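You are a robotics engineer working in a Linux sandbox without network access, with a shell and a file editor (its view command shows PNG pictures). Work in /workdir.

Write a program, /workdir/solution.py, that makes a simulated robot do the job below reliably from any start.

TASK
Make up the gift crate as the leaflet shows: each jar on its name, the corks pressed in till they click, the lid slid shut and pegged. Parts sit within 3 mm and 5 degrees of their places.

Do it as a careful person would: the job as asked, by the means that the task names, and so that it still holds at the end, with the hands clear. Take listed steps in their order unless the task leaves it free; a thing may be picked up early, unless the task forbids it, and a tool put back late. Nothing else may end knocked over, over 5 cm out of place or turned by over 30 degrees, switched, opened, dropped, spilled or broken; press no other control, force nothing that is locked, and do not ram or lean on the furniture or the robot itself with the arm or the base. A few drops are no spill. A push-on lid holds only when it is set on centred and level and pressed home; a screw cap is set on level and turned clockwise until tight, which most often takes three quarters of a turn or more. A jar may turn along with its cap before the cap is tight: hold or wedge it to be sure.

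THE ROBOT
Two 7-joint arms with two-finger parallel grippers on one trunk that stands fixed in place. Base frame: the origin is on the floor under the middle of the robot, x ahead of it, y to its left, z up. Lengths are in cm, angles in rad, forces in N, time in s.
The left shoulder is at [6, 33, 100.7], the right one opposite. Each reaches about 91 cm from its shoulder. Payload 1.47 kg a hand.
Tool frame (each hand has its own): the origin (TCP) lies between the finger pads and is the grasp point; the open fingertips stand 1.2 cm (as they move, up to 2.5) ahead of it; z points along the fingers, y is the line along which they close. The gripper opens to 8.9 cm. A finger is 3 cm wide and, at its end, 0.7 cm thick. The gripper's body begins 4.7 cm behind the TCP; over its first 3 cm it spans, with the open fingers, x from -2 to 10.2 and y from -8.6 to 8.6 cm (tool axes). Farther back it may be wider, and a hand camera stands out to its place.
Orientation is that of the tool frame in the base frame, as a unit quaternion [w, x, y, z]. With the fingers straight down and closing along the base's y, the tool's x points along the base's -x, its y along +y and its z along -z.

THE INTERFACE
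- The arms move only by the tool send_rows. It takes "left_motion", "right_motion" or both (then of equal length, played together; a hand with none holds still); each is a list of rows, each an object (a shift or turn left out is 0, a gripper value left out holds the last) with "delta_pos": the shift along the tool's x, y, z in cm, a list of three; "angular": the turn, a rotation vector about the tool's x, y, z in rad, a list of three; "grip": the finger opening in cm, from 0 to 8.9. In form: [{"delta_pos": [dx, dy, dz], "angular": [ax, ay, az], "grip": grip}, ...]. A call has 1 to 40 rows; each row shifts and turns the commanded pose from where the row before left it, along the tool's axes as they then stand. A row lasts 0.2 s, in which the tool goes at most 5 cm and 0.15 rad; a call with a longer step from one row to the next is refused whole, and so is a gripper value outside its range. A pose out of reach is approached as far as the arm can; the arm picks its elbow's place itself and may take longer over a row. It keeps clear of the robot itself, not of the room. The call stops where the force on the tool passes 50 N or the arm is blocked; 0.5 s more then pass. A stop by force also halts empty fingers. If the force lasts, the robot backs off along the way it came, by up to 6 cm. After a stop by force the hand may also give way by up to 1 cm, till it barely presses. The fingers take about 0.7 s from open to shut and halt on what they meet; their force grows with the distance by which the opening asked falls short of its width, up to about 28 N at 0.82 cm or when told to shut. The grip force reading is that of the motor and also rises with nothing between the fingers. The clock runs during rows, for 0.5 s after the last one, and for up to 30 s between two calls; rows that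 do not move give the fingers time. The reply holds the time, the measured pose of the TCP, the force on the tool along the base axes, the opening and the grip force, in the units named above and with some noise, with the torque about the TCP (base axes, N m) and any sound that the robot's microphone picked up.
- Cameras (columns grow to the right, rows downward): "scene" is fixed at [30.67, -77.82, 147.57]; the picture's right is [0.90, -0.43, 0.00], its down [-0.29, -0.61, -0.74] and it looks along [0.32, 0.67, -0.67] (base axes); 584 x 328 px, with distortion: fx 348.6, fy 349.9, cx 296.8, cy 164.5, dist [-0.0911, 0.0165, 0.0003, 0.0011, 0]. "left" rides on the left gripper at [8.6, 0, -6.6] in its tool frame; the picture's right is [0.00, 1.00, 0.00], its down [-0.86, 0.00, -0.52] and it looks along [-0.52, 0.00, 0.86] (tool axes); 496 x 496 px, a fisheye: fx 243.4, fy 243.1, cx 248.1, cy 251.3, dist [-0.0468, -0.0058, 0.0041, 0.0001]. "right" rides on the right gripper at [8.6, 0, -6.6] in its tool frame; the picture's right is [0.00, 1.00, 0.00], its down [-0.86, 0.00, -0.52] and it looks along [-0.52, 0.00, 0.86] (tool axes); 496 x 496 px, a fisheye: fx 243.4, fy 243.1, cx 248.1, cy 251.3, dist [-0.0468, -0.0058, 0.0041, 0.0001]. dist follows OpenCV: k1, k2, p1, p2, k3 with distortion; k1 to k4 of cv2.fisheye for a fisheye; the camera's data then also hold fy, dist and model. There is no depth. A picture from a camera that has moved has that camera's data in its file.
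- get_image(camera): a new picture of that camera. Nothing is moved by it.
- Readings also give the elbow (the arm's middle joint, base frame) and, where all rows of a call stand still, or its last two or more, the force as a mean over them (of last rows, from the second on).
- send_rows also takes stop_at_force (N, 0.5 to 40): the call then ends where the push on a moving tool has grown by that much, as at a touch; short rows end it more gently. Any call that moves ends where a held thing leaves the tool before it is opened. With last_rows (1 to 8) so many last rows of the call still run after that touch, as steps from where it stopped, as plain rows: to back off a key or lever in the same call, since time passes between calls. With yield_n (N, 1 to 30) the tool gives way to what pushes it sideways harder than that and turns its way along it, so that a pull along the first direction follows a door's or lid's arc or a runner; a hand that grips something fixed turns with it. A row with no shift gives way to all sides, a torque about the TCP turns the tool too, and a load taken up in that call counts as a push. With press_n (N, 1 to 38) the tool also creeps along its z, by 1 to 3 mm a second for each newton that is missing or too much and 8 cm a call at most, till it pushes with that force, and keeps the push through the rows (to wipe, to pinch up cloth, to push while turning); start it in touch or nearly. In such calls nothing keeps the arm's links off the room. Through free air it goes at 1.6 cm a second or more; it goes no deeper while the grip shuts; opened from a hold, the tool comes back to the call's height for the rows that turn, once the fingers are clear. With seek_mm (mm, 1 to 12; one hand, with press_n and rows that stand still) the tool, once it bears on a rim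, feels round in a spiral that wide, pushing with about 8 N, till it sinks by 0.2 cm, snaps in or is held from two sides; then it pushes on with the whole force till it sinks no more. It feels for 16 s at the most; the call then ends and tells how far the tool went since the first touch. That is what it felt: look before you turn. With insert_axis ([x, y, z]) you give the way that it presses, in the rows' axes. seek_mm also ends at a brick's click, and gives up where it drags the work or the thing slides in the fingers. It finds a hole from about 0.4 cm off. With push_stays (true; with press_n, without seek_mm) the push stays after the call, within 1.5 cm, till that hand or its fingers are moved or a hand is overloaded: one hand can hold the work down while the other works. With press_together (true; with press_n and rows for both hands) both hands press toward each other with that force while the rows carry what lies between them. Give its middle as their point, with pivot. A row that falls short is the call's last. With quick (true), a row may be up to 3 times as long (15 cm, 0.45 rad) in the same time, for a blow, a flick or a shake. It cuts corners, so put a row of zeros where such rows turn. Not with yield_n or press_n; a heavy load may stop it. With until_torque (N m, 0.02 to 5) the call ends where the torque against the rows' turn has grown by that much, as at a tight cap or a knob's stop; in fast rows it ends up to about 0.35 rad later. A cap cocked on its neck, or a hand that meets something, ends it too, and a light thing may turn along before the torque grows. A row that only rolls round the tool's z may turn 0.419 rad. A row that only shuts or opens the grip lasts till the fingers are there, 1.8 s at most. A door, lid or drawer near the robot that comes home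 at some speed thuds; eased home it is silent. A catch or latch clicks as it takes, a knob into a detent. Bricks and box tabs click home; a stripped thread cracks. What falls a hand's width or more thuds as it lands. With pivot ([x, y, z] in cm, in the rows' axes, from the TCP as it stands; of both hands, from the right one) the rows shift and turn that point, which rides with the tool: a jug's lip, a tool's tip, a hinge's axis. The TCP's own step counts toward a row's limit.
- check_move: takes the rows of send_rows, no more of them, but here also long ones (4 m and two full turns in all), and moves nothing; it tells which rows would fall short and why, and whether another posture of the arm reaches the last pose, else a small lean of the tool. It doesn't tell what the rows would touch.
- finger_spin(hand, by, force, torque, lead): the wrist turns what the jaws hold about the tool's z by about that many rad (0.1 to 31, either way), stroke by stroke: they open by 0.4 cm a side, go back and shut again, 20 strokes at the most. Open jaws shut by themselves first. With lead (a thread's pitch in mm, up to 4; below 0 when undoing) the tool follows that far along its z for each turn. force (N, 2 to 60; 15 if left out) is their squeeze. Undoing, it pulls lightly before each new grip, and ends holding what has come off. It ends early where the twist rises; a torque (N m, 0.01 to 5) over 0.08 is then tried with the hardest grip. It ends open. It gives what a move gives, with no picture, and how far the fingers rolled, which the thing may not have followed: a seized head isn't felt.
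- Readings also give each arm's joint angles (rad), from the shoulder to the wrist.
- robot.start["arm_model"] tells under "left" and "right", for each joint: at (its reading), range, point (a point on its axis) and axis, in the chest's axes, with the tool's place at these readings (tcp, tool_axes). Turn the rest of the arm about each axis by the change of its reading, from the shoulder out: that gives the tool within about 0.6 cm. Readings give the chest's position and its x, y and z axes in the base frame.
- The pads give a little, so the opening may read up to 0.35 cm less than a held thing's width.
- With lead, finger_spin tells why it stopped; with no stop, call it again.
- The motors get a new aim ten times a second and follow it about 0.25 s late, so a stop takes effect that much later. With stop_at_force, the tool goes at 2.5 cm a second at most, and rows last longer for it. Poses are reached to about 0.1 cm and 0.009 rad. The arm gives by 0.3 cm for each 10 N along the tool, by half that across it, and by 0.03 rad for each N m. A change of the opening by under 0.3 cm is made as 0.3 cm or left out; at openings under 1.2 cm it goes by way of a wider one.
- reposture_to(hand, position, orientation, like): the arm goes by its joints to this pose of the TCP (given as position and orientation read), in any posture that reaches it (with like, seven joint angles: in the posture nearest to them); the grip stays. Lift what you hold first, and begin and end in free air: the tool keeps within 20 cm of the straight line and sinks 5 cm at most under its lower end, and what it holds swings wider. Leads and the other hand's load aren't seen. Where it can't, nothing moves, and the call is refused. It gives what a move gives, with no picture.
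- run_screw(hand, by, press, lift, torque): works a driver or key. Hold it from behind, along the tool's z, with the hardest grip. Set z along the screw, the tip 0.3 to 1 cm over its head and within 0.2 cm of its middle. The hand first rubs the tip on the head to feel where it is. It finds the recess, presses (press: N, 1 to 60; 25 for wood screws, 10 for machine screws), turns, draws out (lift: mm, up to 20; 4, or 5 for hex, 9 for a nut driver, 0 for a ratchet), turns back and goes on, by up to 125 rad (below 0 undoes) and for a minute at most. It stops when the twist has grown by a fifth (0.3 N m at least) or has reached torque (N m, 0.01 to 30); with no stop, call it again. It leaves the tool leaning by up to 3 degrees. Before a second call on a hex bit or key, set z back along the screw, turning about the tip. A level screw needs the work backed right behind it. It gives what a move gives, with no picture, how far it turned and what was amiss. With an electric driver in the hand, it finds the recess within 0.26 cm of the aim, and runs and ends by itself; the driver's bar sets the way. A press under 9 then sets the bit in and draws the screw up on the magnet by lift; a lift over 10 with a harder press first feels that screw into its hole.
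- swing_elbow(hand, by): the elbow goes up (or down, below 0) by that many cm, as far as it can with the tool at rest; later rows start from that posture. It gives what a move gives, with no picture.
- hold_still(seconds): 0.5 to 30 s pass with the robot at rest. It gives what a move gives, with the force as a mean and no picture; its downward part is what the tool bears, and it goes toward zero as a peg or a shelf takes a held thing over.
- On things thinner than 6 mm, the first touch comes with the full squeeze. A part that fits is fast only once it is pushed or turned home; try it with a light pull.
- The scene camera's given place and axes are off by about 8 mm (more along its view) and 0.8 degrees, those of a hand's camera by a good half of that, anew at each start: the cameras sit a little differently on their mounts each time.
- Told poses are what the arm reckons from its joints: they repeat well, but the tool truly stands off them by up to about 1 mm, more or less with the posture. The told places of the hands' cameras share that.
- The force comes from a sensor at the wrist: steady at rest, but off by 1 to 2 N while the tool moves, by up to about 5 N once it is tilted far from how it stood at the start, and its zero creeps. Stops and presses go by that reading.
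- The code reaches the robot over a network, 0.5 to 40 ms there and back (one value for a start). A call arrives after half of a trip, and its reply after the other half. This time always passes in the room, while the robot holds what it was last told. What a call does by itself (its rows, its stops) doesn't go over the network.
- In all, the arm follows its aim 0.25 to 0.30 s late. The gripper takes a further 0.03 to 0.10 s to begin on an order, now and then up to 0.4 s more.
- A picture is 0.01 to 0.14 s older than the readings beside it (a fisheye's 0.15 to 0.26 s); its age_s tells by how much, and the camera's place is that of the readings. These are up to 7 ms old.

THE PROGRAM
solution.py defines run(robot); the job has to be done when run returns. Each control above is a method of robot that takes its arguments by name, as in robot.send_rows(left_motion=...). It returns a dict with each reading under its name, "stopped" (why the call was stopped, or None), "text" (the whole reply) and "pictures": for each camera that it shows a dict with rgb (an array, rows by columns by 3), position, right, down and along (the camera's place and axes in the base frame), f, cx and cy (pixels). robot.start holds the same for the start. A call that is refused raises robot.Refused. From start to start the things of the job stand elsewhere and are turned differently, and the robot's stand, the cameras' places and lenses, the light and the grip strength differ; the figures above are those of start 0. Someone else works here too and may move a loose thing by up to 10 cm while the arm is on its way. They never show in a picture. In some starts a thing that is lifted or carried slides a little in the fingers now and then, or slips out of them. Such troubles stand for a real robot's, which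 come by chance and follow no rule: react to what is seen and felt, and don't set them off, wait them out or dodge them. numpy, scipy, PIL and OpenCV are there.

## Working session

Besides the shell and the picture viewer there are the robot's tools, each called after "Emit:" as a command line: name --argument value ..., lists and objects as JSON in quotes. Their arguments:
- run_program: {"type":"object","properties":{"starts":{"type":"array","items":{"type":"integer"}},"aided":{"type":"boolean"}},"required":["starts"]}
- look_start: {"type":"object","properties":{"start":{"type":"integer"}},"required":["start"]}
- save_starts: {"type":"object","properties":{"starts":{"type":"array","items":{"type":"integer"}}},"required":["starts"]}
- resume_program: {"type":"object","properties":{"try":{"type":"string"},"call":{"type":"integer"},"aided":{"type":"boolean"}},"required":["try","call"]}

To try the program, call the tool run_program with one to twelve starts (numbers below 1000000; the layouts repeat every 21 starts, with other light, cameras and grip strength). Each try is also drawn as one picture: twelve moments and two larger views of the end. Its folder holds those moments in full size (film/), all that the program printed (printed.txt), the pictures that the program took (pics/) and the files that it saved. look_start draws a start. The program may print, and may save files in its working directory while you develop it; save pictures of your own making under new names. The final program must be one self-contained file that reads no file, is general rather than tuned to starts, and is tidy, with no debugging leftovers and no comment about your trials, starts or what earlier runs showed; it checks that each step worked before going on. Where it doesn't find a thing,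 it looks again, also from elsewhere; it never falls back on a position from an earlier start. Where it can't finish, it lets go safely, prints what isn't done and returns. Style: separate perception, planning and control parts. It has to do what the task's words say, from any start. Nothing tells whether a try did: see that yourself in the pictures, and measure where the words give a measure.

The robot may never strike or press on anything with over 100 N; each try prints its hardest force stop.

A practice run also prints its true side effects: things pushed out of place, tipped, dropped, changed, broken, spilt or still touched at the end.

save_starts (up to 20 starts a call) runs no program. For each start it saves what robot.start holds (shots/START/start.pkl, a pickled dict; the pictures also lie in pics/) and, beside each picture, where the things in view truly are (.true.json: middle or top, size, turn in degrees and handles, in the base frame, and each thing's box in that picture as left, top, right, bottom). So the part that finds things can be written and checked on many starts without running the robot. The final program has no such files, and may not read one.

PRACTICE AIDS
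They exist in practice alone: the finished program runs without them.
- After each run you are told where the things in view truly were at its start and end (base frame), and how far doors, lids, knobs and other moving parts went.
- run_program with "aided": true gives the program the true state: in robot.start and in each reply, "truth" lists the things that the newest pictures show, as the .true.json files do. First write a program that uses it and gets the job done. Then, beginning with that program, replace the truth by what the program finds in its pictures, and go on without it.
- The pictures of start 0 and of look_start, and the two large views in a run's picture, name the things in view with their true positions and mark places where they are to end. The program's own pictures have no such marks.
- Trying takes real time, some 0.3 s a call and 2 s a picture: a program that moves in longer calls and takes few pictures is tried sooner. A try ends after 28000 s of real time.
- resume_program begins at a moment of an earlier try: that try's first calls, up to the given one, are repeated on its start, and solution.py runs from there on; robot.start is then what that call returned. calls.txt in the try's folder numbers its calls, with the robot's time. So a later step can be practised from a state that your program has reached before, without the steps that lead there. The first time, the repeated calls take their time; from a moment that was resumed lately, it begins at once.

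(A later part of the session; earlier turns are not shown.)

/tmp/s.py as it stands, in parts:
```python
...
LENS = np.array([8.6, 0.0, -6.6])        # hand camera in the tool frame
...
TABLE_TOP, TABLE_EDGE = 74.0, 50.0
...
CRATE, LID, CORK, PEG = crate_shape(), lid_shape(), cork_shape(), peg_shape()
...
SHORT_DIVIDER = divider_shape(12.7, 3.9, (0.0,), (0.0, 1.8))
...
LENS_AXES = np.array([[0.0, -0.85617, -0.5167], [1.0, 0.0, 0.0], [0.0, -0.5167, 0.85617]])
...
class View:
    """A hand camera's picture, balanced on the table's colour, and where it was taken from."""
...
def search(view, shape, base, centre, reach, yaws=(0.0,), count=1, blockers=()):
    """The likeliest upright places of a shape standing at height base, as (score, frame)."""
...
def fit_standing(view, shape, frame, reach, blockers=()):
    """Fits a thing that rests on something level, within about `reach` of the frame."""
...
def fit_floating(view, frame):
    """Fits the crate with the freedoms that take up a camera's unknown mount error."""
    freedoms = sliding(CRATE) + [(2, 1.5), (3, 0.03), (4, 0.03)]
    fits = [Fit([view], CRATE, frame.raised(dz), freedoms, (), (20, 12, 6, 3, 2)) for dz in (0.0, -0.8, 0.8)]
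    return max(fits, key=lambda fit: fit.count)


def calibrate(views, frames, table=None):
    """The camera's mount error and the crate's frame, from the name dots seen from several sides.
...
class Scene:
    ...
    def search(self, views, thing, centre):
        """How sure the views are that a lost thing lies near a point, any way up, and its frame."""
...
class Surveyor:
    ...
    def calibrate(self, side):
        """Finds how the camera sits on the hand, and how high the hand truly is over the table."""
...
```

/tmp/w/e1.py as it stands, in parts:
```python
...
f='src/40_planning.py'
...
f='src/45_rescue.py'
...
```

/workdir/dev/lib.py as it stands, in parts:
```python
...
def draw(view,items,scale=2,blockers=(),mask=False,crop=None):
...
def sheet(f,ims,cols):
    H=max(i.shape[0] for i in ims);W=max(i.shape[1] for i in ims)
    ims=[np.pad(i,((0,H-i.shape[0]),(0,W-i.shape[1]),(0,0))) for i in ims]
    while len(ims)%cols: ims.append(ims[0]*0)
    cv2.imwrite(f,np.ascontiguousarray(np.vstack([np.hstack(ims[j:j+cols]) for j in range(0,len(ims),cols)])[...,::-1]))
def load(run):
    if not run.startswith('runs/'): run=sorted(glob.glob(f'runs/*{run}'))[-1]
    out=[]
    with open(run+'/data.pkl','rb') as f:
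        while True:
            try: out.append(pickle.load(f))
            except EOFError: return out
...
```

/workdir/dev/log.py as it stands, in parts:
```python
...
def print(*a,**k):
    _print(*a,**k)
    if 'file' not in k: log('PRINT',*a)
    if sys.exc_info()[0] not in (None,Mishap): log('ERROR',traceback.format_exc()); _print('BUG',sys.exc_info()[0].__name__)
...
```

```bash
cd /workdir; cat > dev/replay.py <<'EOF'
# views from the pictures of a clean run (no data.pkl)
exec(open('/workdir/dev/lib.py').read())
import json
def PV(path,err=np.zeros(6),opening=8.88):
    j=json.load(open(path+'.json')); j['rgb']=cv2.imread(path+'.png')[...,::-1]
    axes=np.stack([j['right'],j['down'],j['along']],1)
    R=Rotation.from_matrix(axes@LENS_AXES.T).as_matrix()
    return View(j,np.array(j['position'])-R@np.array(LENS),opening,err)
def calib(run,side):
    names=sorted(f[:-4] for f in glob.glob(f'{run}/pics/*_{side}.png'))[1:7]
    p=np.array([72.,-5,74]); views=[];frames=[]; yaws=np.radians(np.arange(-140,-39,3))
    for k,n in enumerate(names):
        v=PV(n)
        for _,frame in search(v,CRATE,TABLE_TOP,p,12. if k else 20.,yaws):
            fit=fit_floating(v,frame)
            if fit.share>0.75 and fit.count>150: views.append(v);frames.append(fit.frame);p=np.r_[fit.frame.p[:2],74]
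    _,frame,share=calibrate(views,frames)
    err,frame,share=calibrate(views,[frame]*len(views),74.0)
    return err,frame,share
EOF
cat > dev/t_112.py <<'EOF'
exec(open('/workdir/dev/replay.py').read())
run='runs/047_start112'
err,crate,share=calib(run,'right'); print(err,crate.p,share)
yaws=np.radians(np.arange(-45,46,2.5))
ims=[]
for n,pt in (('067',(58,-32)),('070',(58,-46)),('062',(76,-36)),('081',(58,-32)),('083',(58,-46))):
    v=PV(f'{run}/pics/{n}_right',err)
    items=[]
    for score,frame in search(v,SHORT_DIVIDER,TABLE_TOP+0.4,np.r_[pt,74],17.,yaws,5):
        fit=fit_standing(v,SHORT_DIVIDER,frame,0.6)
        print(n,'score %.2f'%score,frame.p[:2],'%.2f'%frame.yaw,'share %.2f'%fit.share,fit.count,fit.doubt,fit.frame.p[:2],'%.3f'%fit.frame.yaw)
        if score>0.2: items.append((SHORT_DIVIDER,fit.frame))
    ims.append(draw(v,items,3,crop=(np.array([58,-34,76.]),280)))
sheet('v/a.png',ims[:4],2)
EOF
python dev/t_112.py
```

```text
[-0.191  0.173  0.161 -0.01   0.002 -0.007] [71.302 -3.06  73.988] 0.9921875
067 score 0.62 [ 58.048 -33.152] 0.04 share 1.00 72 [0.088 0.016 0.004] [ 58.061 -33.175] 0.025
067 score 0.53 [ 58.048 -28.752] 0.04 share 0.61 44 [0.128 0.016 0.005] [ 58.026 -28.679] 0.025
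067 score 0.53 [ 58.048 -37.552] 0.04 share 0.93 67 [0.056 0.016 0.005] [ 58.152 -37.535] 0.027
067 score 0.30 [ 73.848 -31.352] -0.79 share 0.11 5 [0.984 0.993 0.229] [ 73.568 -31.549] -0.772
067 score 0.28 [ 67.448 -27.952] 0.13 share 0.24 17 [0.133 0.052 0.011] [ 66.726 -27.875] 0.061
070 score 0.55 [ 58.048 -37.552] 0.04 share 0.78 56 [0.071 0.017 0.005] [ 57.954 -37.458] 0.025
070 score 0.55 [ 58.048 -33.152] 0.04 share 0.83 60 [0.058 0.021 0.006] [ 57.84  -33.028] 0.025
070 score 0.28 [ 72.648 -52.952] -0.70 share 0.12 5 [0.14  0.141 0.033] [ 72.447 -53.526] -0.729
070 score 0.27 [ 57.648 -29.152] 0.09 share 0.78 56 [0.074 0.027 0.008] [ 57.876 -28.579] 0.023
070 score 0.26 [ 73.448 -48.552] 0.52 share 0.10 4 [0.174 0.317 0.062] [ 73.904 -49.491] 0.267
062 score 0.40 [ 59.248 -37.552] 0.00 share 0.89 64 [0.38  0.023 0.005] [ 57.779 -37.676] 0.019
062 score 0.38 [ 75.248 -28.152] -0.09 share 0.38 27 [0.171 0.023 0.007] [ 76.263 -28.136] -0.061
062 score 0.35 [ 61.048 -33.152] 0.00 share 0.49 35 [0.198 0.029 0.009] [ 60.694 -33.047] 0.018
062 score 0.33 [ 75.248 -41.552] 0.35 share 0.10 7 [0.112 0.112 0.014] [ 75.213 -41.056] 0.290
062 score 0.32 [ 75.448 -37.952] 0.35 share 0.07 5 [0.107 0.126 0.023] [ 75.243 -37.671] 0.249
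081 score 0.64 [ 58.048 -33.152] 0.04 share 1.00 72 [0.082 0.018 0.005] [ 58.029 -33.231] 0.025
081 score 0.60 [ 58.248 -37.552] 0.00 share 0.93 67 [0.042 0.015 0.004] [ 58.149 -37.589] 0.025
081 score 0.54 [ 58.048 -28.752] 0.04 share 0.47 34 [0.101 0.017 0.005] [ 57.904 -28.739] 0.024
081 score 0.31 [ 67.848 -29.152] 0.79 share 0.18 12 [0.098 0.086 0.017] [ 68.082 -28.53 ] 0.837
081 score 0.30 [ 74.848 -30.152] -0.52 share 0.12 5 [0.146 0.306 0.059] [ 75.137 -29.442] -0.370
083 score 0.55 [ 58.248 -37.552] 0.04 share 0.75 54 [0.059 0.018 0.005] [ 57.986 -37.525] 0.024
083 score 0.54 [ 58.048 -33.152] 0.04 share 0.83 60 [0.064 0.023 0.007] [ 57.885 -33.101] 0.021
083 score 0.32 [ 58.048 -29.152] -0.04 share 0.86 51 [0.053 0.033 0.011] [ 58.112 -28.665] 0.019
083 score 0.28 [ 74.248 -42.352] 0.22 share 0.15 6 [0.125 0.087 0.019] [ 74.41  -42.438] 0.108
083 score 0.27 [ 74.048 -51.352] -0.04 share 0.41 26 [0.254 0.028 0.007] [ 72.764 -51.136] -0.060
```

View /workdir/v/a.png

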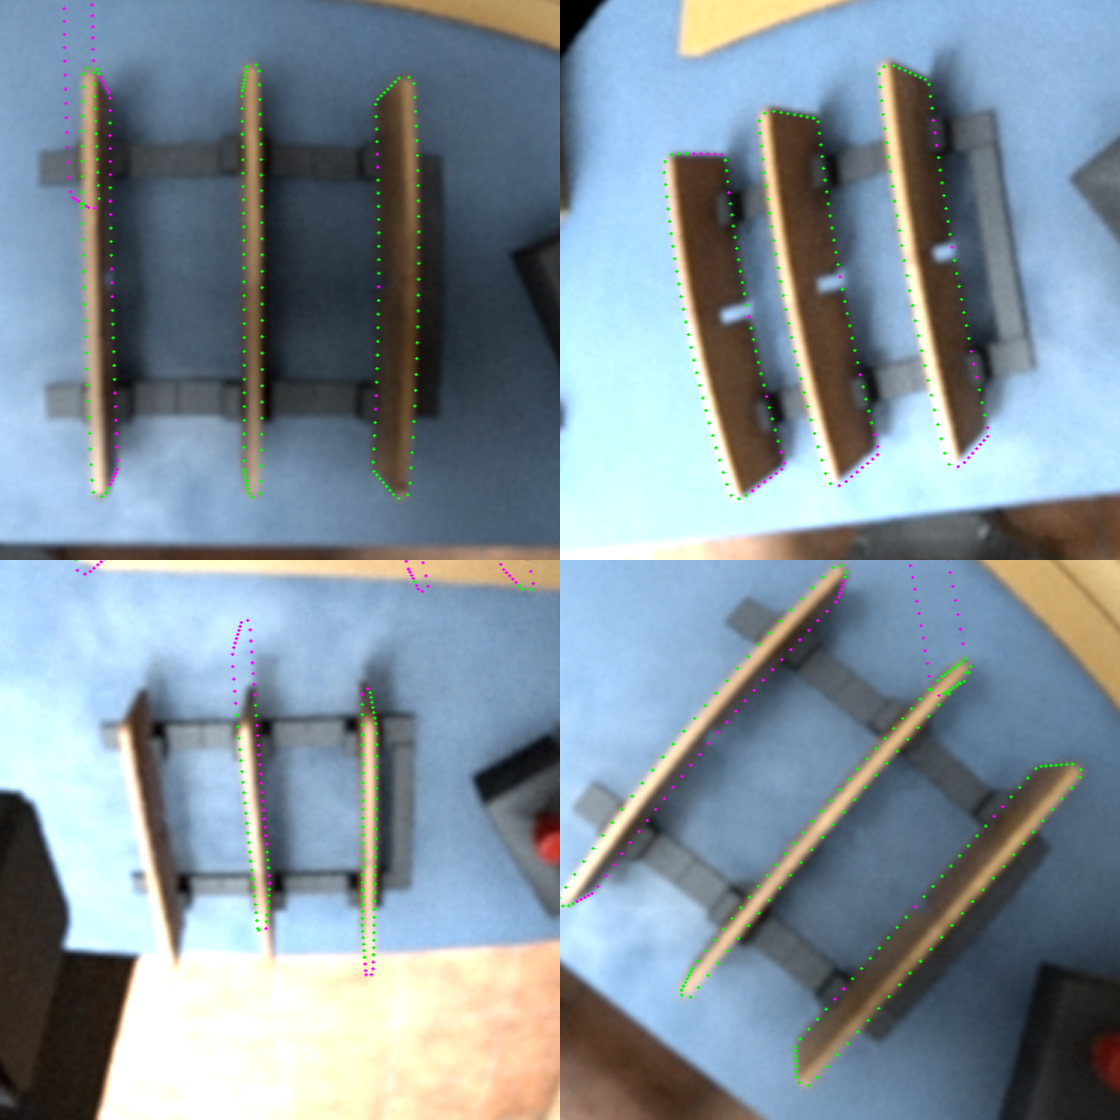

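```bash
cd /workdir; nproc; ls runs/*/data.pkl | sed 's/_start.*//' | sort | uniq -c | tr '\n' ' '; echo; sed -n 40,60p dev/lib.py; cat dev/log.py
```

```text
2
      1 runs/006      10 runs/007       2 runs/008       2 runs/009       1 runs/010       1 runs/011       1 runs/012       1 runs/013       3 runs/014       8 runs/015       2 runs/016      12 runs/017       1 runs/018      12 runs/019       9 runs/020       1 runs/021       6 runs/022       6 runs/023       1 runs/024       1 runs/025      12 runs/026       8 runs/027       1 runs/028       1 runs/029       1 runs/030      12 runs/031      12 runs/032       1 runs/033       1 runs/034       6 runs/035       1 runs/037       1 runs/038       1 runs/039       1 runs/040       1 runs/041       1 runs/042       1 runs/043       1 runs/044       1 runs/045       1 runs/046 
    sc=Scene(); st=d.get('state')
    if not st:
        for n,p,R,packed in d['things']:
            t=sc.add(n,shape_of(n),Frame(p,R)); t.stand=[]
            if n=='crate': sc.crate=t
            if packed: t.set(Frame(p,R),sc.crate)
        if d['hold']: sc.held=min([t for t in sc.things if t.name==d['hold'][0]],key=lambda t:np.linalg.norm(t.frame.p-d['p']))
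        return sc
    SO=lambda L:[Solid(Frame(*f),h,r) for f,h,r in L]; sc.fixtures=SO(st['fixtures'])
    for n,f,packed,lost,stand in st['things']:
        t=sc.add(n,shape_of(n),Frame())
        if n=='crate': sc.crate=t
        t.local,t.carrier,t.lost,t.stand=Frame(*f),sc.crate if packed else None,lost,SO(stand)
    if st['held'] is not None: sc.held=sc.things[st['held']]
    return sc
def holder(d):
    """side, tool frame, hold, opening of the hand that holds"""
    for k,(e,h,pose,hold,op) in d['state']['hands'].items():
        if hold: return k,Frame(*pose),Frame(*hold),op
def raw(v,scale=1): return cv2.resize(np.clip(v.rgb*1.2,0,255).astype(np.uint8),None,fx=scale,fy=scale,interpolation=cv2.INTER_CUBIC)
def states(run):
# dev wrappers: log every call, keep every picture
import sys,pickle,time,inspect,traceback
np.set_printoptions(precision=2,suppress=True,linewidth=170)
LOG=open('log.txt','w'); PICS=open('data.pkl','wb'); NP=[0]; TRUTH=[None]; NCALL=[0]; LAST=[None]
def log(*a): print(*a,file=LOG,flush=True)
_print=print
def print(*a,**k):
    _print(*a,**k)
    if 'file' not in k: log('PRINT',*a)
    if sys.exc_info()[0] not in (None,Mishap): log('ERROR',traceback.format_exc()); _print('BUG',sys.exc_info()[0].__name__)
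def where():
    return '>'.join([f'{f.function}:{f.lineno}' if f.function not in('send','call','attempt','run','wrapped') else '' for f in inspect.stack(0)[2:9] if f.function not in('send','call','attempt','run','wrapped','<module>','_run_code')][::-1])
def things(o):
    t=o.get('truth'); return None if t is None else (t if isinstance(t,list) else t['things'])
class Spy:
    def __init__(s,r): s.r=r; s.start=r.start; s.Refused=r.Refused; s.job=None
    def get_image(s,camera):
        o=s.r.get_image(camera=camera); NCALL[0]+=1; h=s.job.arms.hands[camera]; sc=s.job.scene
        pic=dict(o['pictures'][camera]); pic['rgb']=cv2.imencode('.png',np.ascontiguousarray(pic['rgb']))[1]
        pickle.dump(dict(n=NP[0],side=camera,pic=pic,p=h.pose.p,opening=h.opening,err=h.mount_error,truth=things(o),where=where(),
            hold=None if not h.hold else (sc.held.name,h.hold.p,h.hold.R),state=state(s.job),things=[(t.name,t.frame.p,t.frame.R,t.packed) for t in sc.things]),PICS); PICS.flush()
        x=''
        if things(o):
            TRUTH[0]=things(o)
            h=next((q for q in s.job.arms.hands.values() if q.hold),h)
            if h.hold:
                c=sc.held.frame([0,0,np.mean([0,sc.held.shape.heights[1]])])
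                T=[t for t in things(o) if sc.held.name in t['name']]
                if T: t=min(T,key=lambda t:np.linalg.norm(t['centre']-c)); x=f"held {sc.held.name} off {(t['centre']-c)@turn_z(h.pose.yaw)} tilt {t.get('tilt')}"
        log(f'#{NCALL[0]} PIC {NP[0]} {camera[0]} {where()}',x); NP[0]+=1
        return o
    def __getattr__(s,n):
        def f(**k):
            try: o=getattr(s.r,n)(**k)
            except s.Refused as e:
                log('REFUSED',n,{a:np.round(b,2) if a in('position','orientation','like') else b for a,b in k.items() if 'motion' not in a},e); raise
            NCALL[0]+=1; LAST[0]=o
            if n=='check_move': log(f'#{NCALL[0]} check',o['text']); return o
            side=k.get('hand') or ('left' if 'left_motion' in k else 'right')
            w,x,y,z=o[side+'_orientation']; a=np.degrees(tool_angles(Rotation.from_quat([x,y,z,w]).as_matrix()))
            extra=' '.join(l for l in o['text'].split('\n') if any(q in l.lower() for q in('sound','click','thud','heard','seek','felt','sank','short of')))
            log(f"#{NCALL[0]} {o['time_s']:.0f}s {side[0]} {where()} p{np.array(o[side+'_position'])} a{np.round(a)} F{np.array(o[side+'_wrist_force'])} w{o[side+'_grip_width']} g{o[side+'_grasp_force']} J{np.round(o[side+'_joint angles'],1)}",o['stopped'] or '',extra)
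            return o
        return f
def wrap_fn(name,show):
    fn=globals()[name]
    def wrapped(*a,**k):
        t=time.process_time(); r=fn(*a,**k); log('  ',name,show(r,*a),'%.1fs'%(time.process_time()-t)); return r
    globals()[name]=wrapped
def dg(x): return int(round(np.degrees(x)))
def opt(o): return o and f'{o.side} c{o.cost:.1f} w{o.width:.1f}/{o.opening:.1f} {o.grip.p} z{o.grip.R[:,2]} y{o.grip.R[:,1]}'
wrap_fn('plan_move',lambda r,*a:f'{opt(r[0])} to {r[0] and r[0].journey[-1].p} halfway {r[1]}')
wrap_fn('plan_taking',lambda o,*a:f'{opt(o)} of {len(a[2])}')
wrap_fn('plan_pinches',lambda r,*a:f'{len(r)} {opt(r[0]) if r else ""}')
wrap_fn('plan_handover',lambda r,*a:r and f'{opt(r[0])} -> {opt(r[1])} at {r[2].p}')
wrap_fn('plan_layout',lambda r,*a:r and r.p)
wrap_fn('plan_shove',lambda r,*a:r)
wrap_fn('find_anywhere',lambda r,*a:f'score {r[0]:.2f} {r[1](a[1].sketch.middle)} tilt {dg(r[1].tilt)}')
_find=Surveyor.find_fallen
def find_fallen(s,t):
    _find(s,t); T=[u for u in TRUTH[0] or [] if t.name in u['name']]; u=T and min(T,key=lambda u:np.linalg.norm(u['centre']-t.middle))
    log('FOUND',t.name,'pic',NP[0]-4,t.middle,'crate',s.scene.crate.frame.local(t.middle),'tilt',dg(t.frame.tilt),u and f"true {u.get('tilt')} err {t.middle-u['centre']}")
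Surveyor.find_fallen=find_fallen
wrap_fn('plan_press',lambda o,*a:o and f'{o.side} c{o.cost:.1f} ln{dg(o.lean)} y{dg(o.yaw)} {a[3:]} b{o.behind}')
wrap_fn('calibrate',lambda r,*a:f'{r[0][:3]} {np.degrees(r[0][3:])} {r[1].p} sh{r[2]:.2f} {a[2:]}')
_Fit=Fit
class Fit(_Fit):
    def __init__(s,views,shape,frame,*a,**k):
        _Fit.__init__(s,views,shape,frame,*a,**k); x=''
        if TRUTH[0] and shape is not CORK and s.frame.tilt<0.01:
            c=s.frame([0.4 if shape is CRATE else 0,0,shape.heights[1]/2]); t=min(TRUTH[0],key=lambda t:np.linalg.norm(t['centre']-c)); x=f"{t['name']} err {(c-t['centre'])[:2]}"
        log(f'   fit {shape.colour}{shape.radius:.0f} {s.frame.p} y{np.degrees(s.frame.yaw):.1f} t{np.degrees(s.frame.tilt):.1f} moved {s.frame.p-frame.p} n{s.count} sh{s.share:.2f} dbt{s.doubt.max():.2f}',x)
def state(job):
    sc=job.scene; F=lambda f:None if f is None else (f.p,f.R); SO=lambda L:[(F(s.frame),s.half,s.round) for s in L]
    return dict(things=[(t.name,F(t.local),t.packed,t.lost,SO(t.stand)) for t in sc.things],fixtures=SO(sc.fixtures),base=job.base.name,
        held=sc.things.index(sc.held) if sc.held else None,origin=F(job.origin),
        hands={k:(h.mount_error,h.height_error,F(h.pose),F(h.hold),h.opening) for k,h in job.arms.hands.items()})
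def shape_of(n): return {'crate':CRATE,'cork':CORK,'lid':LID,'long divider':LONG_DIVIDER,'short divider':SHORT_DIVIDER,'peg':PEG}.get(n) or JARS[n.split()[0]]
def restore(job,st):
    sc=job.scene; SO=lambda L:[Solid(Frame(*f),h,r) for f,h,r in L]; sc.things=[sc.crate]; sc.fixtures=SO(st['fixtures'])
    for n,f,packed,lost,stand in st['things']:
        t=sc.crate if n=='crate' else sc.add(n,shape_of(n),Frame())
        t.local,t.carrier,t.lost,t.stand=Frame(*f),sc.crate if packed else None,lost,SO(stand)
        t.home=t.frame
        if n==st['base']: job.base=t
    job.settled=sc.crate.frame
    for k,h in job.arms.hands.items(): h.mount_error,h.height_error=st['hands'][k][:2]; h.aimed=h.pose
_in_guides=Job.in_guides
def in_guides(s,h,down):
    r=_in_guides(s,h,down); d=s.scene.held; y=(s.crate.frame@down).local(d.frame(d.shape.underside))[:,1]; log('GUIDES',r,'%.2f %.2f'%(y.min(),y.max())); return r
Job.in_guides=in_guides
_creep=Hand.creep
def creep(h,goal,*a,**k):
    r=_creep(h,goal,*a,**k); m=goal.inverse()@h.pose; e=np.linalg.norm([*m.p,*(12*turn_vector(m.R))])
    if r and e>0.3: log('SHORT %.2f'%e,m.p,where())
    return r
Hand.creep=creep
class DevJob(Job):
    first=0; last=999; skip=False
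    def steps(s):
        s.all=Job.steps(s); return s.all[s.first:s.last]
    def let_go(s):
        s.note(); Job.let_go(s)
    def note(s):
        pickle.dump(dict(call=NCALL[0],step=s.k,state=state(s)),STATES); STATES.flush(); log('STEP',s.k,s.all[s.k][0],'after call',NCALL[0])
    def attempt(s,what,step,*a):
        if step!=s.let_go: s.k=s.k+1 if hasattr(s,'k') else s.first; s.note()
        return Job.attempt(s,what,step,*a)
def verdict(T):
    if not T: return
    log('TRUTH',[{k:v for k,v in t.items() if k not in('box','size','handles')} for t in T])
    c=[t for t in T if 'crate' in t['name']][0]; F=Frame.upright(*c['centre'][:2],74,np.radians(c['yaw']))@Frame((-0.4,0,0))
    J=[np.linalg.norm((F.local(np.array(t['centre']))-CELLS[t['name'].split()[0]])[:2])+(9 if t['tilt']>3 else 0) for t in T if 'jar' in t['name']]
    L=[F.local(np.array(t['centre'])) for t in T if 'sliding' in t['name'] or 'peg' in t['name']]
    print('VERDICT jars',len(J),'max %.2f'%max(J),'lid,pegs',*[np.round(l,1) for l in L])
STATES=open('states.pkl','wb')
RESUME=[None]; EXPERIMENT=[None]
def run(robot):
    spy=Spy(robot); job=spy.job=DevJob(spy)
    if RESUME[0]:
        folder,call=RESUME[0][:2]
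        with open('/workdir/runs/'+folder+'/states.pkl','rb') as f:
            while True:
                d=pickle.load(f)
                if d['call']==call: break
        restore(job,d['state']); job.first=d['step']; NCALL[0]=call
        if len(RESUME[0])>2: job.last=RESUME[0][2]
    try: EXPERIMENT[0](job) if EXPERIMENT[0] else job.run()
    except Exception as e:
        log(traceback.format_exc())
        try:
            for s in SIDES: spy.get_image(s)
        except Exception: pass
        print('FAILED',repr(e),traceback.extract_tb(e.__traceback__)[-1].name,'call',NCALL[0])
    try: verdict(things(robot.get_image(camera='right')))
    except Exception as e: _print('no verdict',repr(e))
    print('cpu %.0f pics %d calls %d'%(time.process_time(),NP[0],NCALL[0]))
```

```bash
cd /workdir; cat src/60_job.py
```

```text
# ======================================================================================
# The job
# ======================================================================================

SET_DOWN_OFFSETS = list(product(np.arange(-0.75, 0.8, 0.25), repeat=2))
CORK_OFFSETS = list(product((-0.15, 0.0, 0.15), repeat=2))
JAR_DEPTHS, CORK_DEPTHS, PEG_DEPTHS = (1.4, 1.1, 0.9, 0.7), (1.0, 0.8, 0.6), (1.2, 1.0, 0.7)
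JAR_TOLERANCE = 0.12
TRIES = 6


class Job:
    def __init__(self, robot):
        self.scene = Scene()
        self.crate = self.scene.crate = self.scene.add("crate", CRATE, Frame.upright(70.0, 0.0, TABLE_TOP, -np.pi / 2))
        self.arms = Arms(robot, self.scene)
        self.eyes = Surveyor(self.arms, self.scene)
        self.base = self.crate    # what things are being put into: the crate, and at the end its lid
        self.origin = None        # where the thing in hand was taken from
        self.settled = None       # where the crate stood when it was last found to be within reach

    # ---- taking and leaving ----

    def take(self, thing, plan):
        """Takes a thing as planned, after a last look from just above it; gives the hand."""
        def clear(by):
            return (thing.frame @ plan.grip).shifted(way * (depth + by))

        hand, pose = self.arms.use(plan.side), thing.frame @ plan.grip
        way = way_out(pose.R)
        depth = np.clip(((thing.frame(thing.shape.hull) - pose(tip_ahead(plan.width) * UP)) @ way).max(), 1.2, 3.0)
        thing.tried_grips.append(pose)
        hand.travel(clear(2.5), plan.opening)
        try:
            need(self.scene.review(hand.look(), thing) or len(thing.tried_grips) > 2,
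                 f"the {thing.name} or a neighbour has moved")
            hand.move(clear(1.0), pace=1.0)
            pose, thing.lost = thing.frame @ plan.grip, True
            need(hand.creep(pose, 6.0) or np.linalg.norm(hand.pose.p - pose.p) < 0.2,
                 f"the fingers met something on their way to the {thing.name}")
            need(hand.close_on(plan), f"the fingers did not close on the {thing.name}")
        except Mishap:
            hand.move(clear(2.5), pace=1.0)
            raise
        thing.tried_grips = []
        hand.hold, hand.held_width = plan.grip.inverse(), hand.opening
        hand.hold.p[::2] -= pose.local(hand.pose.p)[::2]
        self.scene.held, self.origin = thing, thing.frame
        hand.rise(2.0 * (thing is not self.crate), 0.8)
        return hand

    def leave(self, hand, slack=RELEASE_SLACK, carrier=None, rise=3.0):
        thing, hand.hold, self.scene.held = self.scene.held, None, None
        thing.set(thing.frame, carrier)
        hand.grip(hand.opening + slack)
        hand.rise(rise)

    def set_down(self, hand, frame):
        """Stands what the hand holds on the table or in its stand."""
        thing = self.scene.held
        hand.travel(frame.raised(3.0) @ hand.hold.inverse())
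        if thing.shape.stand and frame.tilt < 0.01:
            self.eyes.check_hold(hand)
        pose = frame @ hand.hold.inverse()
        hand.move(pose.raised(3.0), pace=1.0)
        if hand.creep(pose.raised(0.4), 3.0):
            hand.creep(pose.raised(-0.4), 3.0, 0.1)
        self.leave(hand, GRASP_SLACK)
        thing.set(frame)

    def lay_out(self, hand, frame):
        """Lets go of a thing on the open table, where it may settle otherwise than it was held."""
        thing = self.scene.held
        self.set_down(hand, frame)
        thing.lost = True

    def put_back(self, hand):
        if self.scene.held.shape is LID and lid_depth(self.scene, self.scene.held) > LID_BORNE:
            return self.leave(hand, 1.2)
        self.arms.use(hand.side)
        pose = self.origin @ hand.hold.inverse()
        if within_reach(hand.side, pose.p, pose.R, 3.0):
            return self.set_down(hand, self.origin)
        hold = Option(0.0, hand.side, grip=hand.hold.inverse(), width=hand.opening, opening=hand.opening + GRASP_SLACK)
        self.lay_out(hand, need(plan_layout(self.scene, self.scene.held, hold), "the table is crowded"))

    def hand_over(self, giver, pinch, plan):
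        """Passes what one hand holds out to the other; gives the other."""
        thing, taker = self.scene.held, self.arms.other(giver)
        pose = thing.frame @ plan.grip
        taker.travel(pose.shifted(-7.0 * pose.R[:, 2]), plan.opening)
        try:
            need(taker.creep(pose, 4.0, 0.4) and taker.close_on(plan), f"the {thing.name} could not be passed over")
        except Mishap:
            taker.back_off(7.0)
            raise
        giver.hold = None
        giver.grip(pinch.opening)
        giver.back_off(7.0)
        taker.hold, taker.held_width = plan.grip.inverse(), taker.opening
        self.origin = thing.home if thing.stand else plan.journey[-1]
        giver.park()
        return taker

    def retrieve(self, thing, options):
        """Gets a thing, however it lies, into a hand by one of the options; gives the hand and the option.

        Failing that it only gets the thing out into the open, and gives nothing.
        """
        plan = plan_taking(self.scene, thing, options)
        if plan:
            return self.take(thing, plan), plan
        pinches = plan_pinches(self.scene, thing)
        handover = plan_handover(thing.shape, pinches, options)
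        if handover:
            pinch, plan, meeting = handover
            giver = self.take(thing, pinch)
            giver.travel(meeting @ pinch.grip)
            return self.hand_over(giver, pinch, plan), plan
        for pinch in pinches[:20]:
            frame = plan_layout(self.scene, thing, pinch)
            if frame:
                self.lay_out(self.take(thing, pinch), frame)
                return None, None
        way = plan_shove(self.scene, thing)
        need(way is not None, f"no way to get at the {thing.name}")
        try:
            self.shove(thing, way, 0.0)
        finally:
            thing.lost = True
        return None, None

    def aim(self, hand, place):
        """The tool's pose that has what it holds at a place in the crate."""
        return self.base.frame @ place @ hand.hold.inverse()

    def hover(self, hand, place, check_hold=True):
        """Brings what the hand holds over a place in the crate, following the crate if it has moved."""
        for _ in range(3):
            hand.travel(self.aim(hand, place))
            if self.scene.track(hand.look(), self.base):
                if check_hold:
                    self.eyes.check_hold(hand)
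                return hand.move(self.aim(hand, place), pace=1.0)
            self.eyes.locate(self.crate, hand)
            self.arms.use(hand.side)
        raise Mishap("the crate can't be made out")

    def lower(self, hand, place, force):
        """Lowers what the hand holds onto a place till it bears; gives how far above the place it stays."""
        if hand.creep(self.aim(hand, place.raised(0.5)), force, 0.3):
            hand.creep(self.aim(hand, place.raised(-0.3)), force, 0.1)
        return self.above(hand, place)

    def above(self, hand, place):
        return hand.pose.p[2] - self.aim(hand, place).p[2]

    # ---- round things ----

    def fetch(self, thing, foot, depths, offsets=((0.0, 0.0),), max_drop=0.0):
        """Takes a round thing that is to go to a foot in the crate; gives the hand and where to let go.

        One that has fallen over, or that no hand can bring there at once, is first stood on the table.
        """
        scene = self.scene
        for _ in range(5):
            self.eyes.locate(thing)
            target = Berth(scene, thing, self.base.frame @ Frame(foot), thing.shape.width + RELEASE_SLACK, (0.25, 0.12),
                           offsets, max_drop)
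            if thing.upright:
                thing.set(Frame(thing.frame.p))
                plan, halfway = plan_move(scene, thing, target, depths)
                hand, plan = (self.take(thing, plan), plan) if plan else self.retrieve(thing, [])
            else:
                halfway = thing.shape is not PEG
                if halfway:
                    spots = need(free_spots(scene, thing, MIDDLE + (3.0, 8.0, 0.0), 3.6), "the table is crowded")
                    target = source_berth(scene, thing, Frame(spots[0]))
                hand, plan = self.retrieve(thing, round_options(target, depths))
            if hand and not halfway:
                return hand, self.base.frame.inverse() @ plan.journey[-1]
            if hand:
                self.set_down(hand, plan.journey[-1])
        raise Mishap(f"the {thing.name} could not be brought over")

    def shove(self, thing, way, opening):
        """Draws a thing along a way with the fingertips on its top."""
        hand = self.bear_on(thing, opening, way)
        hand.press(4.0, 1.0, way)
        hand.rise(3.0)

    def bear_on(self, thing, opening, way=0.0 * UP):
        """Sets the fingertips of a hand on a thing's top; gives the hand."""
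        plan = need(plan_press(self.scene, thing, opening, way), f"no way to get at the {thing.name}")
        hand = self.arms.use(plan.side)
        hand.travel(plan.pose.raised(3.0), grip=opening)
        need(not hand.creep(plan.pose.raised(0.7), 3.0) or not hand.creep(plan.pose.raised(-0.5), 3.0, 0.1),
             f"the {thing.name} is not under the fingers")
        return hand

    def measure_jar(self, jar):
        """Sees where a jar stands in the crate; gives the thing that makes its top."""
        scene = self.scene
        cork = scene.cork_on(jar)
        for back, yaw in ((6.0, None), (8.0, 0.6), (8.0, -0.6)):
            hand = self.arms.nearer(self.crate.frame.p * (1, 0, 0) + (0, 4 - jar.local.p[0], 0))
            view = hand.look_at(jar.frame.p, 20.0, yaw, back)
            if not scene.track(view, self.crate):
                self.eyes.locate(self.crate)
            elif scene.track(view, cork or jar, 1.1):
                jar.local = Frame((*(cork or jar).local.p[:2], FLOOR))
                return cork or jar
        raise Mishap(f"the {jar.name} is not seen in its cell")

    # ---- the steps ----

    def wake(self):
        for hand in self.arms.hands.values():
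            hand.reposture(PARKED[hand.side])

    def bring_crate_near(self):
        self.eyes.locate(self.crate)
        plan = plan_drag(self.scene)
        if plan:
            hand = self.take(self.crate, plan)
            hand.creep(plan.journey[-1] @ hand.hold.inverse(), 15.0, 0.5, 0.02)
            self.leave(hand, 1.2)
            self.crate.set(Frame.upright(*self.crate.frame.p[:2], TABLE_TOP, self.crate.frame.yaw))
            self.eyes.locate(self.crate, hand)
        self.settled = self.crate.frame

    def crate_strayed(self):
        return self.settled and np.abs(self.crate.frame(CRATE.underside) - self.settled(CRATE.underside)).max() > 1.5

    def in_guides(self, hand, down):
        """Lowers the divider in hand; tells whether it went all the way with both its ends in line."""
        if self.lower(hand, down, 6.0) > 0.3:
            return False
        self.scene.track(hand.look(), self.crate)
        divider = self.scene.held
        return np.abs((self.crate.frame @ down).local(divider.frame(divider.shape.underside))[:, 1]).max() < 0.5

    def fit_divider(self, shape, seat):
        divider = min(self.scene.loose(shape), key=lambda thing: thing.upright and not thing.lost)
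        self.eyes.locate(divider)
        hand, plan = self.retrieve(divider, divider_options(self.scene, divider, seat))
        need(hand, f"the {divider.name} had to be got into the open")
        above, askew, square, down = (self.crate.frame.inverse() @ frame for frame in plan.journey)
        for _ in range(3):
            self.hover(hand, above)
            if hand.creep(self.aim(hand, askew), 3.0, 0.4) and hand.creep(self.aim(hand, square), 10.0):
                self.scene.track(hand.look(), self.crate)
                hand.move(self.aim(hand, square), pace=1.0)
                if self.in_guides(hand, down):
                    self.leave(hand, 1.3, self.crate)
                    divider.local = down
                    return
            hand.rise(-self.above(hand, above), 0.5)
        raise Mishap(f"the {divider.name} did not go down its guides")

    def pack_jar(self, name):
        jar = self.scene.of(JARS[name])[0]
        if jar.lost:
            self.eyes.locate(jar)
        if jar.upright and np.linalg.norm(jar.frame.p - self.crate.frame(CELLS[name])) < 1.6:
            return jar.set(jar.frame, self.crate)
        hand, place = self.fetch(jar, CELLS[name], JAR_DEPTHS, SET_DOWN_OFFSETS, 0.45)
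        for failed in (False, True, True):
            self.hover(hand, place.raised(RIM + 0.9 - FLOOR), failed)
            if hand.creep(self.aim(hand, place.raised(1.2)), 5.0, 0.5):
                hand.move(self.aim(hand, place.raised(1.0)), pace=1.0)
                hand.creep(self.aim(hand, place.raised(-0.1 if place.p[2] < FLOOR + 0.1 else 0.0)), 3.0, 0.12)
                self.leave(hand, carrier=self.crate, rise=4.0)
                jar.local = Frame((*place.p[:2], FLOOR))
                return
        raise Mishap(f"the {jar.name} caught on its way in")

    def centre_jar(self, name):
        """The fingers leave no room to set a jar down in the middle of every cell, so it is drawn there by its top."""
        jar = self.scene.of(JARS[name])[0]
        drag = way = np.zeros(3)
        for count in range(5):
            top = self.measure_jar(jar)
            lag, way = drag - way, self.crate.frame(CELLS[name]) - jar.frame.p
            if np.linalg.norm(way) < JAR_TOLERANCE * (1 + 0.2 * count):
                return
            drag = way + (np.clip(lag + 0.7 * way, -0.3, 0.3) if count else 0.1 * unit(way))
            self.shove(top, drag, 2.4)
        raise Mishap(f"the {jar.name} stays off its name")

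    def set_cork(self, name):
        cork, jar = self.scene.loose(CORK)[0], self.scene.of(JARS[name])[0]
        seat = jar.local.p + UP * (OPEN_HEIGHT - CORK_PLUG + 0.15)
        hand, place = self.fetch(cork, seat, CORK_DEPTHS, CORK_OFFSETS)
        for failed in (False, True, True):
            self.hover(hand, place.raised(4.2), failed)
            hand.creep(self.aim(hand, place.raised(1.2)), 5.0, 0.5)
            if self.lower(hand, place, 6.0) < 0.35:
                self.leave(hand, carrier=self.crate)
                cork.local = Frame(seat)
                return
        self.put_back(hand)
        self.centre_jar(name)
        raise Mishap(f"the cork does not enter the {jar.name}")

    def press_cork(self, name):
        jar = self.scene.of(JARS[name])[0]
        cork = self.measure_jar(jar)
        hand = self.bear_on(cork, 0.0)
        heard = hand.clicks
        for force in (20.0, 30.0, 37.0):
            hand.press(force)
            if hand.clicks > heard:
                break
        hand.rise(3.0)
        need(hand.clicks > heard, f"the cork of the {jar.name} did not click")
        cork.local = jar.local.raised(OPEN_HEIGHT - CORK_PLUG)

    def brace(self, hand):
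        """Stands shut fingers just behind the crate's high end, so that it can't slide away from the lid."""
        def pose():
            tips = self.crate.frame((CRATE.plan[:, 0].min() - FINGER_THICK - 0.25, 0.0, 4.7))
            touch = plan_touch(hand.side, tips, self.crate.frame.yaw + np.pi / 2)
            return need(touch, "the crate's end is out of reach")

        need(self.scene.track(hand.look_at(self.crate.frame.p, 24.0), self.crate), "the crate has moved")
        hand.travel(pose().raised(5.0), grip=0.0)
        need(hand.creep(pose(), 4.0, 0.5), "the fingers met something behind the crate")

    def lid_at(self, hand, depth, up=0.0):
        return self.aim(hand, LID_SHUT.shifted((LID_TRAVEL - depth, 0.0, up)))

    def feed_lid(self, hand, up):
        """Feeds the lid in hand into the grooves; tells whether it entered, and else draws it back gently."""
        if hand.creep(self.lid_at(hand, 1.3, 0.7), 3.0, 0.2):
            hand.creep(self.lid_at(hand, 1.3, up), 4.0, 0.1)
            if hand.creep(self.lid_at(hand, 4.0, up), 4.0, 0.15):
                hand.creep(self.lid_at(hand, 9.0), 5.0)    # it stops short if it has slid in the fingers
                return True
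        hand.move(hand.pose.shifted(self.crate.frame.R @ (0.2, 0.0, 0.7)), pace=0.3)    # frees a drooping lid
        need(hand.creep(self.lid_at(hand, -2.0, 0.7), 3.0, 0.15), "the lid sticks in its grooves")
        return False

    def start_lid(self, lid):
        """Lays the lid's leading edge on the crate's low end and feeds it into the grooves till they carry it."""
        self.eyes.locate(self.crate)
        self.eyes.locate(lid)
        if lid_depth(self.scene, lid) > LID_BORNE:
            return
        hand = self.take(lid, need(plan_lid(self.scene, lid), "no way to bring the lid to the crate"))
        for up in (-0.05, -0.3, 0.15):
            hand.travel(self.lid_at(hand, -2.0, 0.7))
            self.eyes.check_hold(hand)
            self.brace(self.arms.other(hand))
            hand.move(self.lid_at(hand, -2.0, 0.7), pace=1.0)
            if self.feed_lid(hand, up):
                return self.leave(hand, 1.2)
        raise Mishap("the lid does not enter its grooves")

    def seen_in_grooves(self, lid):
        """Sees how far in the lid is; one that ought to be in its grooves and isn't counts as lost."""
        depth, hand = lid_depth(self.scene, lid), self.arms.hands["right"]
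        if depth > LID_BORNE:
            lid.set(self.crate.frame @ lid_borne(depth), self.crate)
            self.eyes.locate(self.crate, hand)
            view = hand.look_at(lid.frame((2.0, 0, 0)), 20.0)
            self.scene.track(view, self.crate)
            if self.scene.track(view, lid):
                return True
            lid.set(lid.frame)
            lid.lost = True
        return False

    def push_lid(self, lid):
        """Pushes the lid home with one finger; ungripped, it follows its grooves without wedging."""
        plan = need(plan_lid(self.scene, lid), "no way to get at the lid")
        hand, out = self.arms.hands[plan.side], LID_TRAVEL - lid_depth(self.scene, lid)
        self.brace(self.arms.other(hand))
        start, end = (self.crate.frame @ LID_SHUT.shifted((x, 0.0, 0.2)) @ plan.grip for x in (out, -1.6))
        hand.travel(start.raised(3.0), grip=plan.opening)
        need(hand.creep(start), "the fingers met something on their way to the lid")
        for _ in range(6):
            hand.creep(end, 7.0, 0.5)
            left = (hand.pose.p - end.p) @ self.crate.frame.R[:, 0]
            lid.local = LID_SHUT.shifted((max(0.0, left - 0.7), 0.0, 0.0))
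            hand.move(end.shifted((left + 0.6) * self.crate.frame.R[:, 0]), pace=0.5)
            if left < 1.0:
                break
        hand.rise(3.0)
        self.arms.use(hand.side)

    def shut_lid(self):
        lid = self.scene.of(LID)[0]
        for _ in range(5):
            if not self.seen_in_grooves(lid):
                self.start_lid(lid)
            elif lid_depth(self.scene, lid) < LID_TRAVEL - 0.15:
                self.push_lid(lid)
            else:
                self.base = lid
                return
        raise Mishap("the lid does not shut")

    def insert_peg(self, hand, place):
        for _ in range(3):
            self.hover(hand, place.raised(PEG_SHANK + 1.2))
            if self.lower(hand, place, 4.0) > PEG_SHANK - 0.6:
                hand.press(10.0, seek_mm=5.0)
            if 0.3 < self.above(hand, place) < PEG_SHANK - 0.6:
                hand.press(10.0, 1.0 + 1.5 * self.above(hand, place))
            if self.above(hand, place) < 0.9:
                return self.leave(hand, 0.8)
            hand.rise(PEG_SHANK + 1.2 - self.above(hand, place), 0.5)
        raise Mishap("the peg does not go into its hole")

    def set_peg(self, hole):
        peg, foot = self.scene.loose(PEG)[0], np.array([BAR_X, hole[1], BAR_TOP - PEG_SHANK])
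        self.insert_peg(*self.fetch(peg, foot, PEG_DEPTHS))
        peg.set(Frame(self.base.frame(foot)))
        hand = self.bear_on(peg, 0.0)
        hand.press(10.0, 1.0)
        proud = hand.pose(hand.points())[:, 2].min() - peg.frame.p[2] - PEG_HEIGHT
        hand.rise(3.0)
        need(proud < 0.25, "the peg is not home")
        peg.set(peg.frame, self.crate)

    def steps(self):
        """The leaflet's steps in order, as (what it is, method, arguments)."""
        steps = [("getting ready", self.wake)]
        steps += [(f"calibrating the {side} camera", self.eyes.calibrate, side) for side in SIDES[::-1]]
        steps += [("finding the parts", self.eyes.survey), ("bringing the crate within reach", self.bring_crate_near),
                  ("the long divider", self.fit_divider, LONG_DIVIDER, Frame((0, 0, FLOOR)))]
        seats = [Frame.upright(k * PITCH, 0, FLOOR, np.pi / 2) for k in (-1, 0, 1)]
        steps += [(f"short divider {k + 1}", self.fit_divider, SHORT_DIVIDER, seat) for k, seat in enumerate(seats)]
        steps += [("bringing the crate within reach", self.bring_crate_near)]
        for name in CELLS:
            steps += [(f"the {name} jar", step, name) for step in (self.pack_jar, self.centre_jar)]
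        for name in FRONT_ROW:
            steps += [(f"the {name} jar's cork", step, name) for step in (self.set_cork, self.press_cork)]
        steps += [("the last check of the jars", self.centre_jar, name) for name in CELLS]
        steps += [("the lid", self.shut_lid)]
        return steps + [(f"peg {k + 1}", self.set_peg, hole) for k, hole in enumerate(HOLES)]

    def let_go(self):
        """Puts back what is in a hand, and takes both hands out of the way."""
        for hand in sorted(self.arms.hands.values(), key=lambda hand: hand.hold is not None):
            if hand.hold:
                self.put_back(hand)
            hand.park()

    def attempt(self, what, step, *arguments):
        """Tries a step several times; tells whether it worked."""
        for count in range(TRIES + 1):
            try:
                if count:
                    self.let_go()
                if count == TRIES:
                    break
                if self.crate_strayed():
                    self.bring_crate_near()
                step(*arguments)
                return True
            except Exception as mishap:    # whatever it is, the hands have to be cleared
                print(f"Trouble with {what}: {mishap}.")
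        return False

    def run(self):
        steps = self.steps()
        while steps and self.attempt(*steps[0]):
            steps.pop(0)
        self.attempt("clearing the hands", self.let_go)
        undone = ", ".join(dict.fromkeys(what for what, *_ in steps))
        print(f"Not done: {undone}." if steps else "The crate is made up.")


def run(robot):
    Job(robot).run()
```

```bash
cd /workdir; for r in runs/0{19,26,27,31,32,35}_*; do echo -n "$(basename $r):$(grep -c 'PIC.*survey.*find' $r/log.txt) "; done; echo; for r in runs/047_* runs/036_*; do python - $r <<'EOF'
import sys,glob,os
r=sys.argv[1]
n=sorted(os.path.basename(f)[:-4] for f in glob.glob(r+'/pics/*.png'))
n=[x for x in n if not x.startswith('000')][12:30]
print(os.path.basename(r),''.join(x.split('_')[1][0] for x in n))
EOF
done
```

```text
019_start24:7 019_start25:7 019_start26:8 019_start27:8 019_start28:8 019_start29:8 019_start30:8 019_start31:7 019_start32:8 019_start33:9 019_start34:28 019_start35:7 026_start63:8 026_start64:7 026_start65:7 026_start66:7 026_start67:7 026_start68:8 026_start69:7 026_start70:8 026_start71:8 026_start72:8 026_start73:9 026_start74:8 027_start75:9 027_start76:9 027_start77:7 027_start78:7 027_start79:8 027_start80:8 027_start81:7 027_start82:7 031_start84:8 031_start85:7 031_start86:7 031_start87:7 031_start88:7 031_start89:8 031_start90:7 031_start91:8 031_start92:8 031_start93:8 031_start94:9 031_start95:8 032_start85:7 032_start86:7 032_start87:7 032_start88:7 032_start89:8 032_start90:7 032_start91:11 032_start92:8 032_start93:8 032_start94:9 032_start95:8 032_start96:9 035_start100:8 035_start101:8 035_start102:7 035_start97:8 035_start98:7 035_start99:7 
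047_start105 lllllrrrrrrrrrrlrr
047_start106 llllrrrrrrrrlrrrrr
047_start107 llllrrrrrrrrrrlrrr
047_start108 llllrrrrrllrrrlrrr
047_start109 llllrrrrrrrrlrrrrr
047_start110 lllllllllllrrrrrrr
047_start111 llllrrrrrrrrlrrrrr
047_start112 lllllrrrrrlrrrrrll
047_start113 lllllrrrrrrrrllrll
047_start114 lllllrrrrrrrrlrrrr
047_start41 llllllllllllrrrrrr
047_start62 llllrrrrrrrrrrlrrr
036_start103 lllllrrrrrrrrlrrrr
036_start20 llllrrrrrrrrrrrrlr
```

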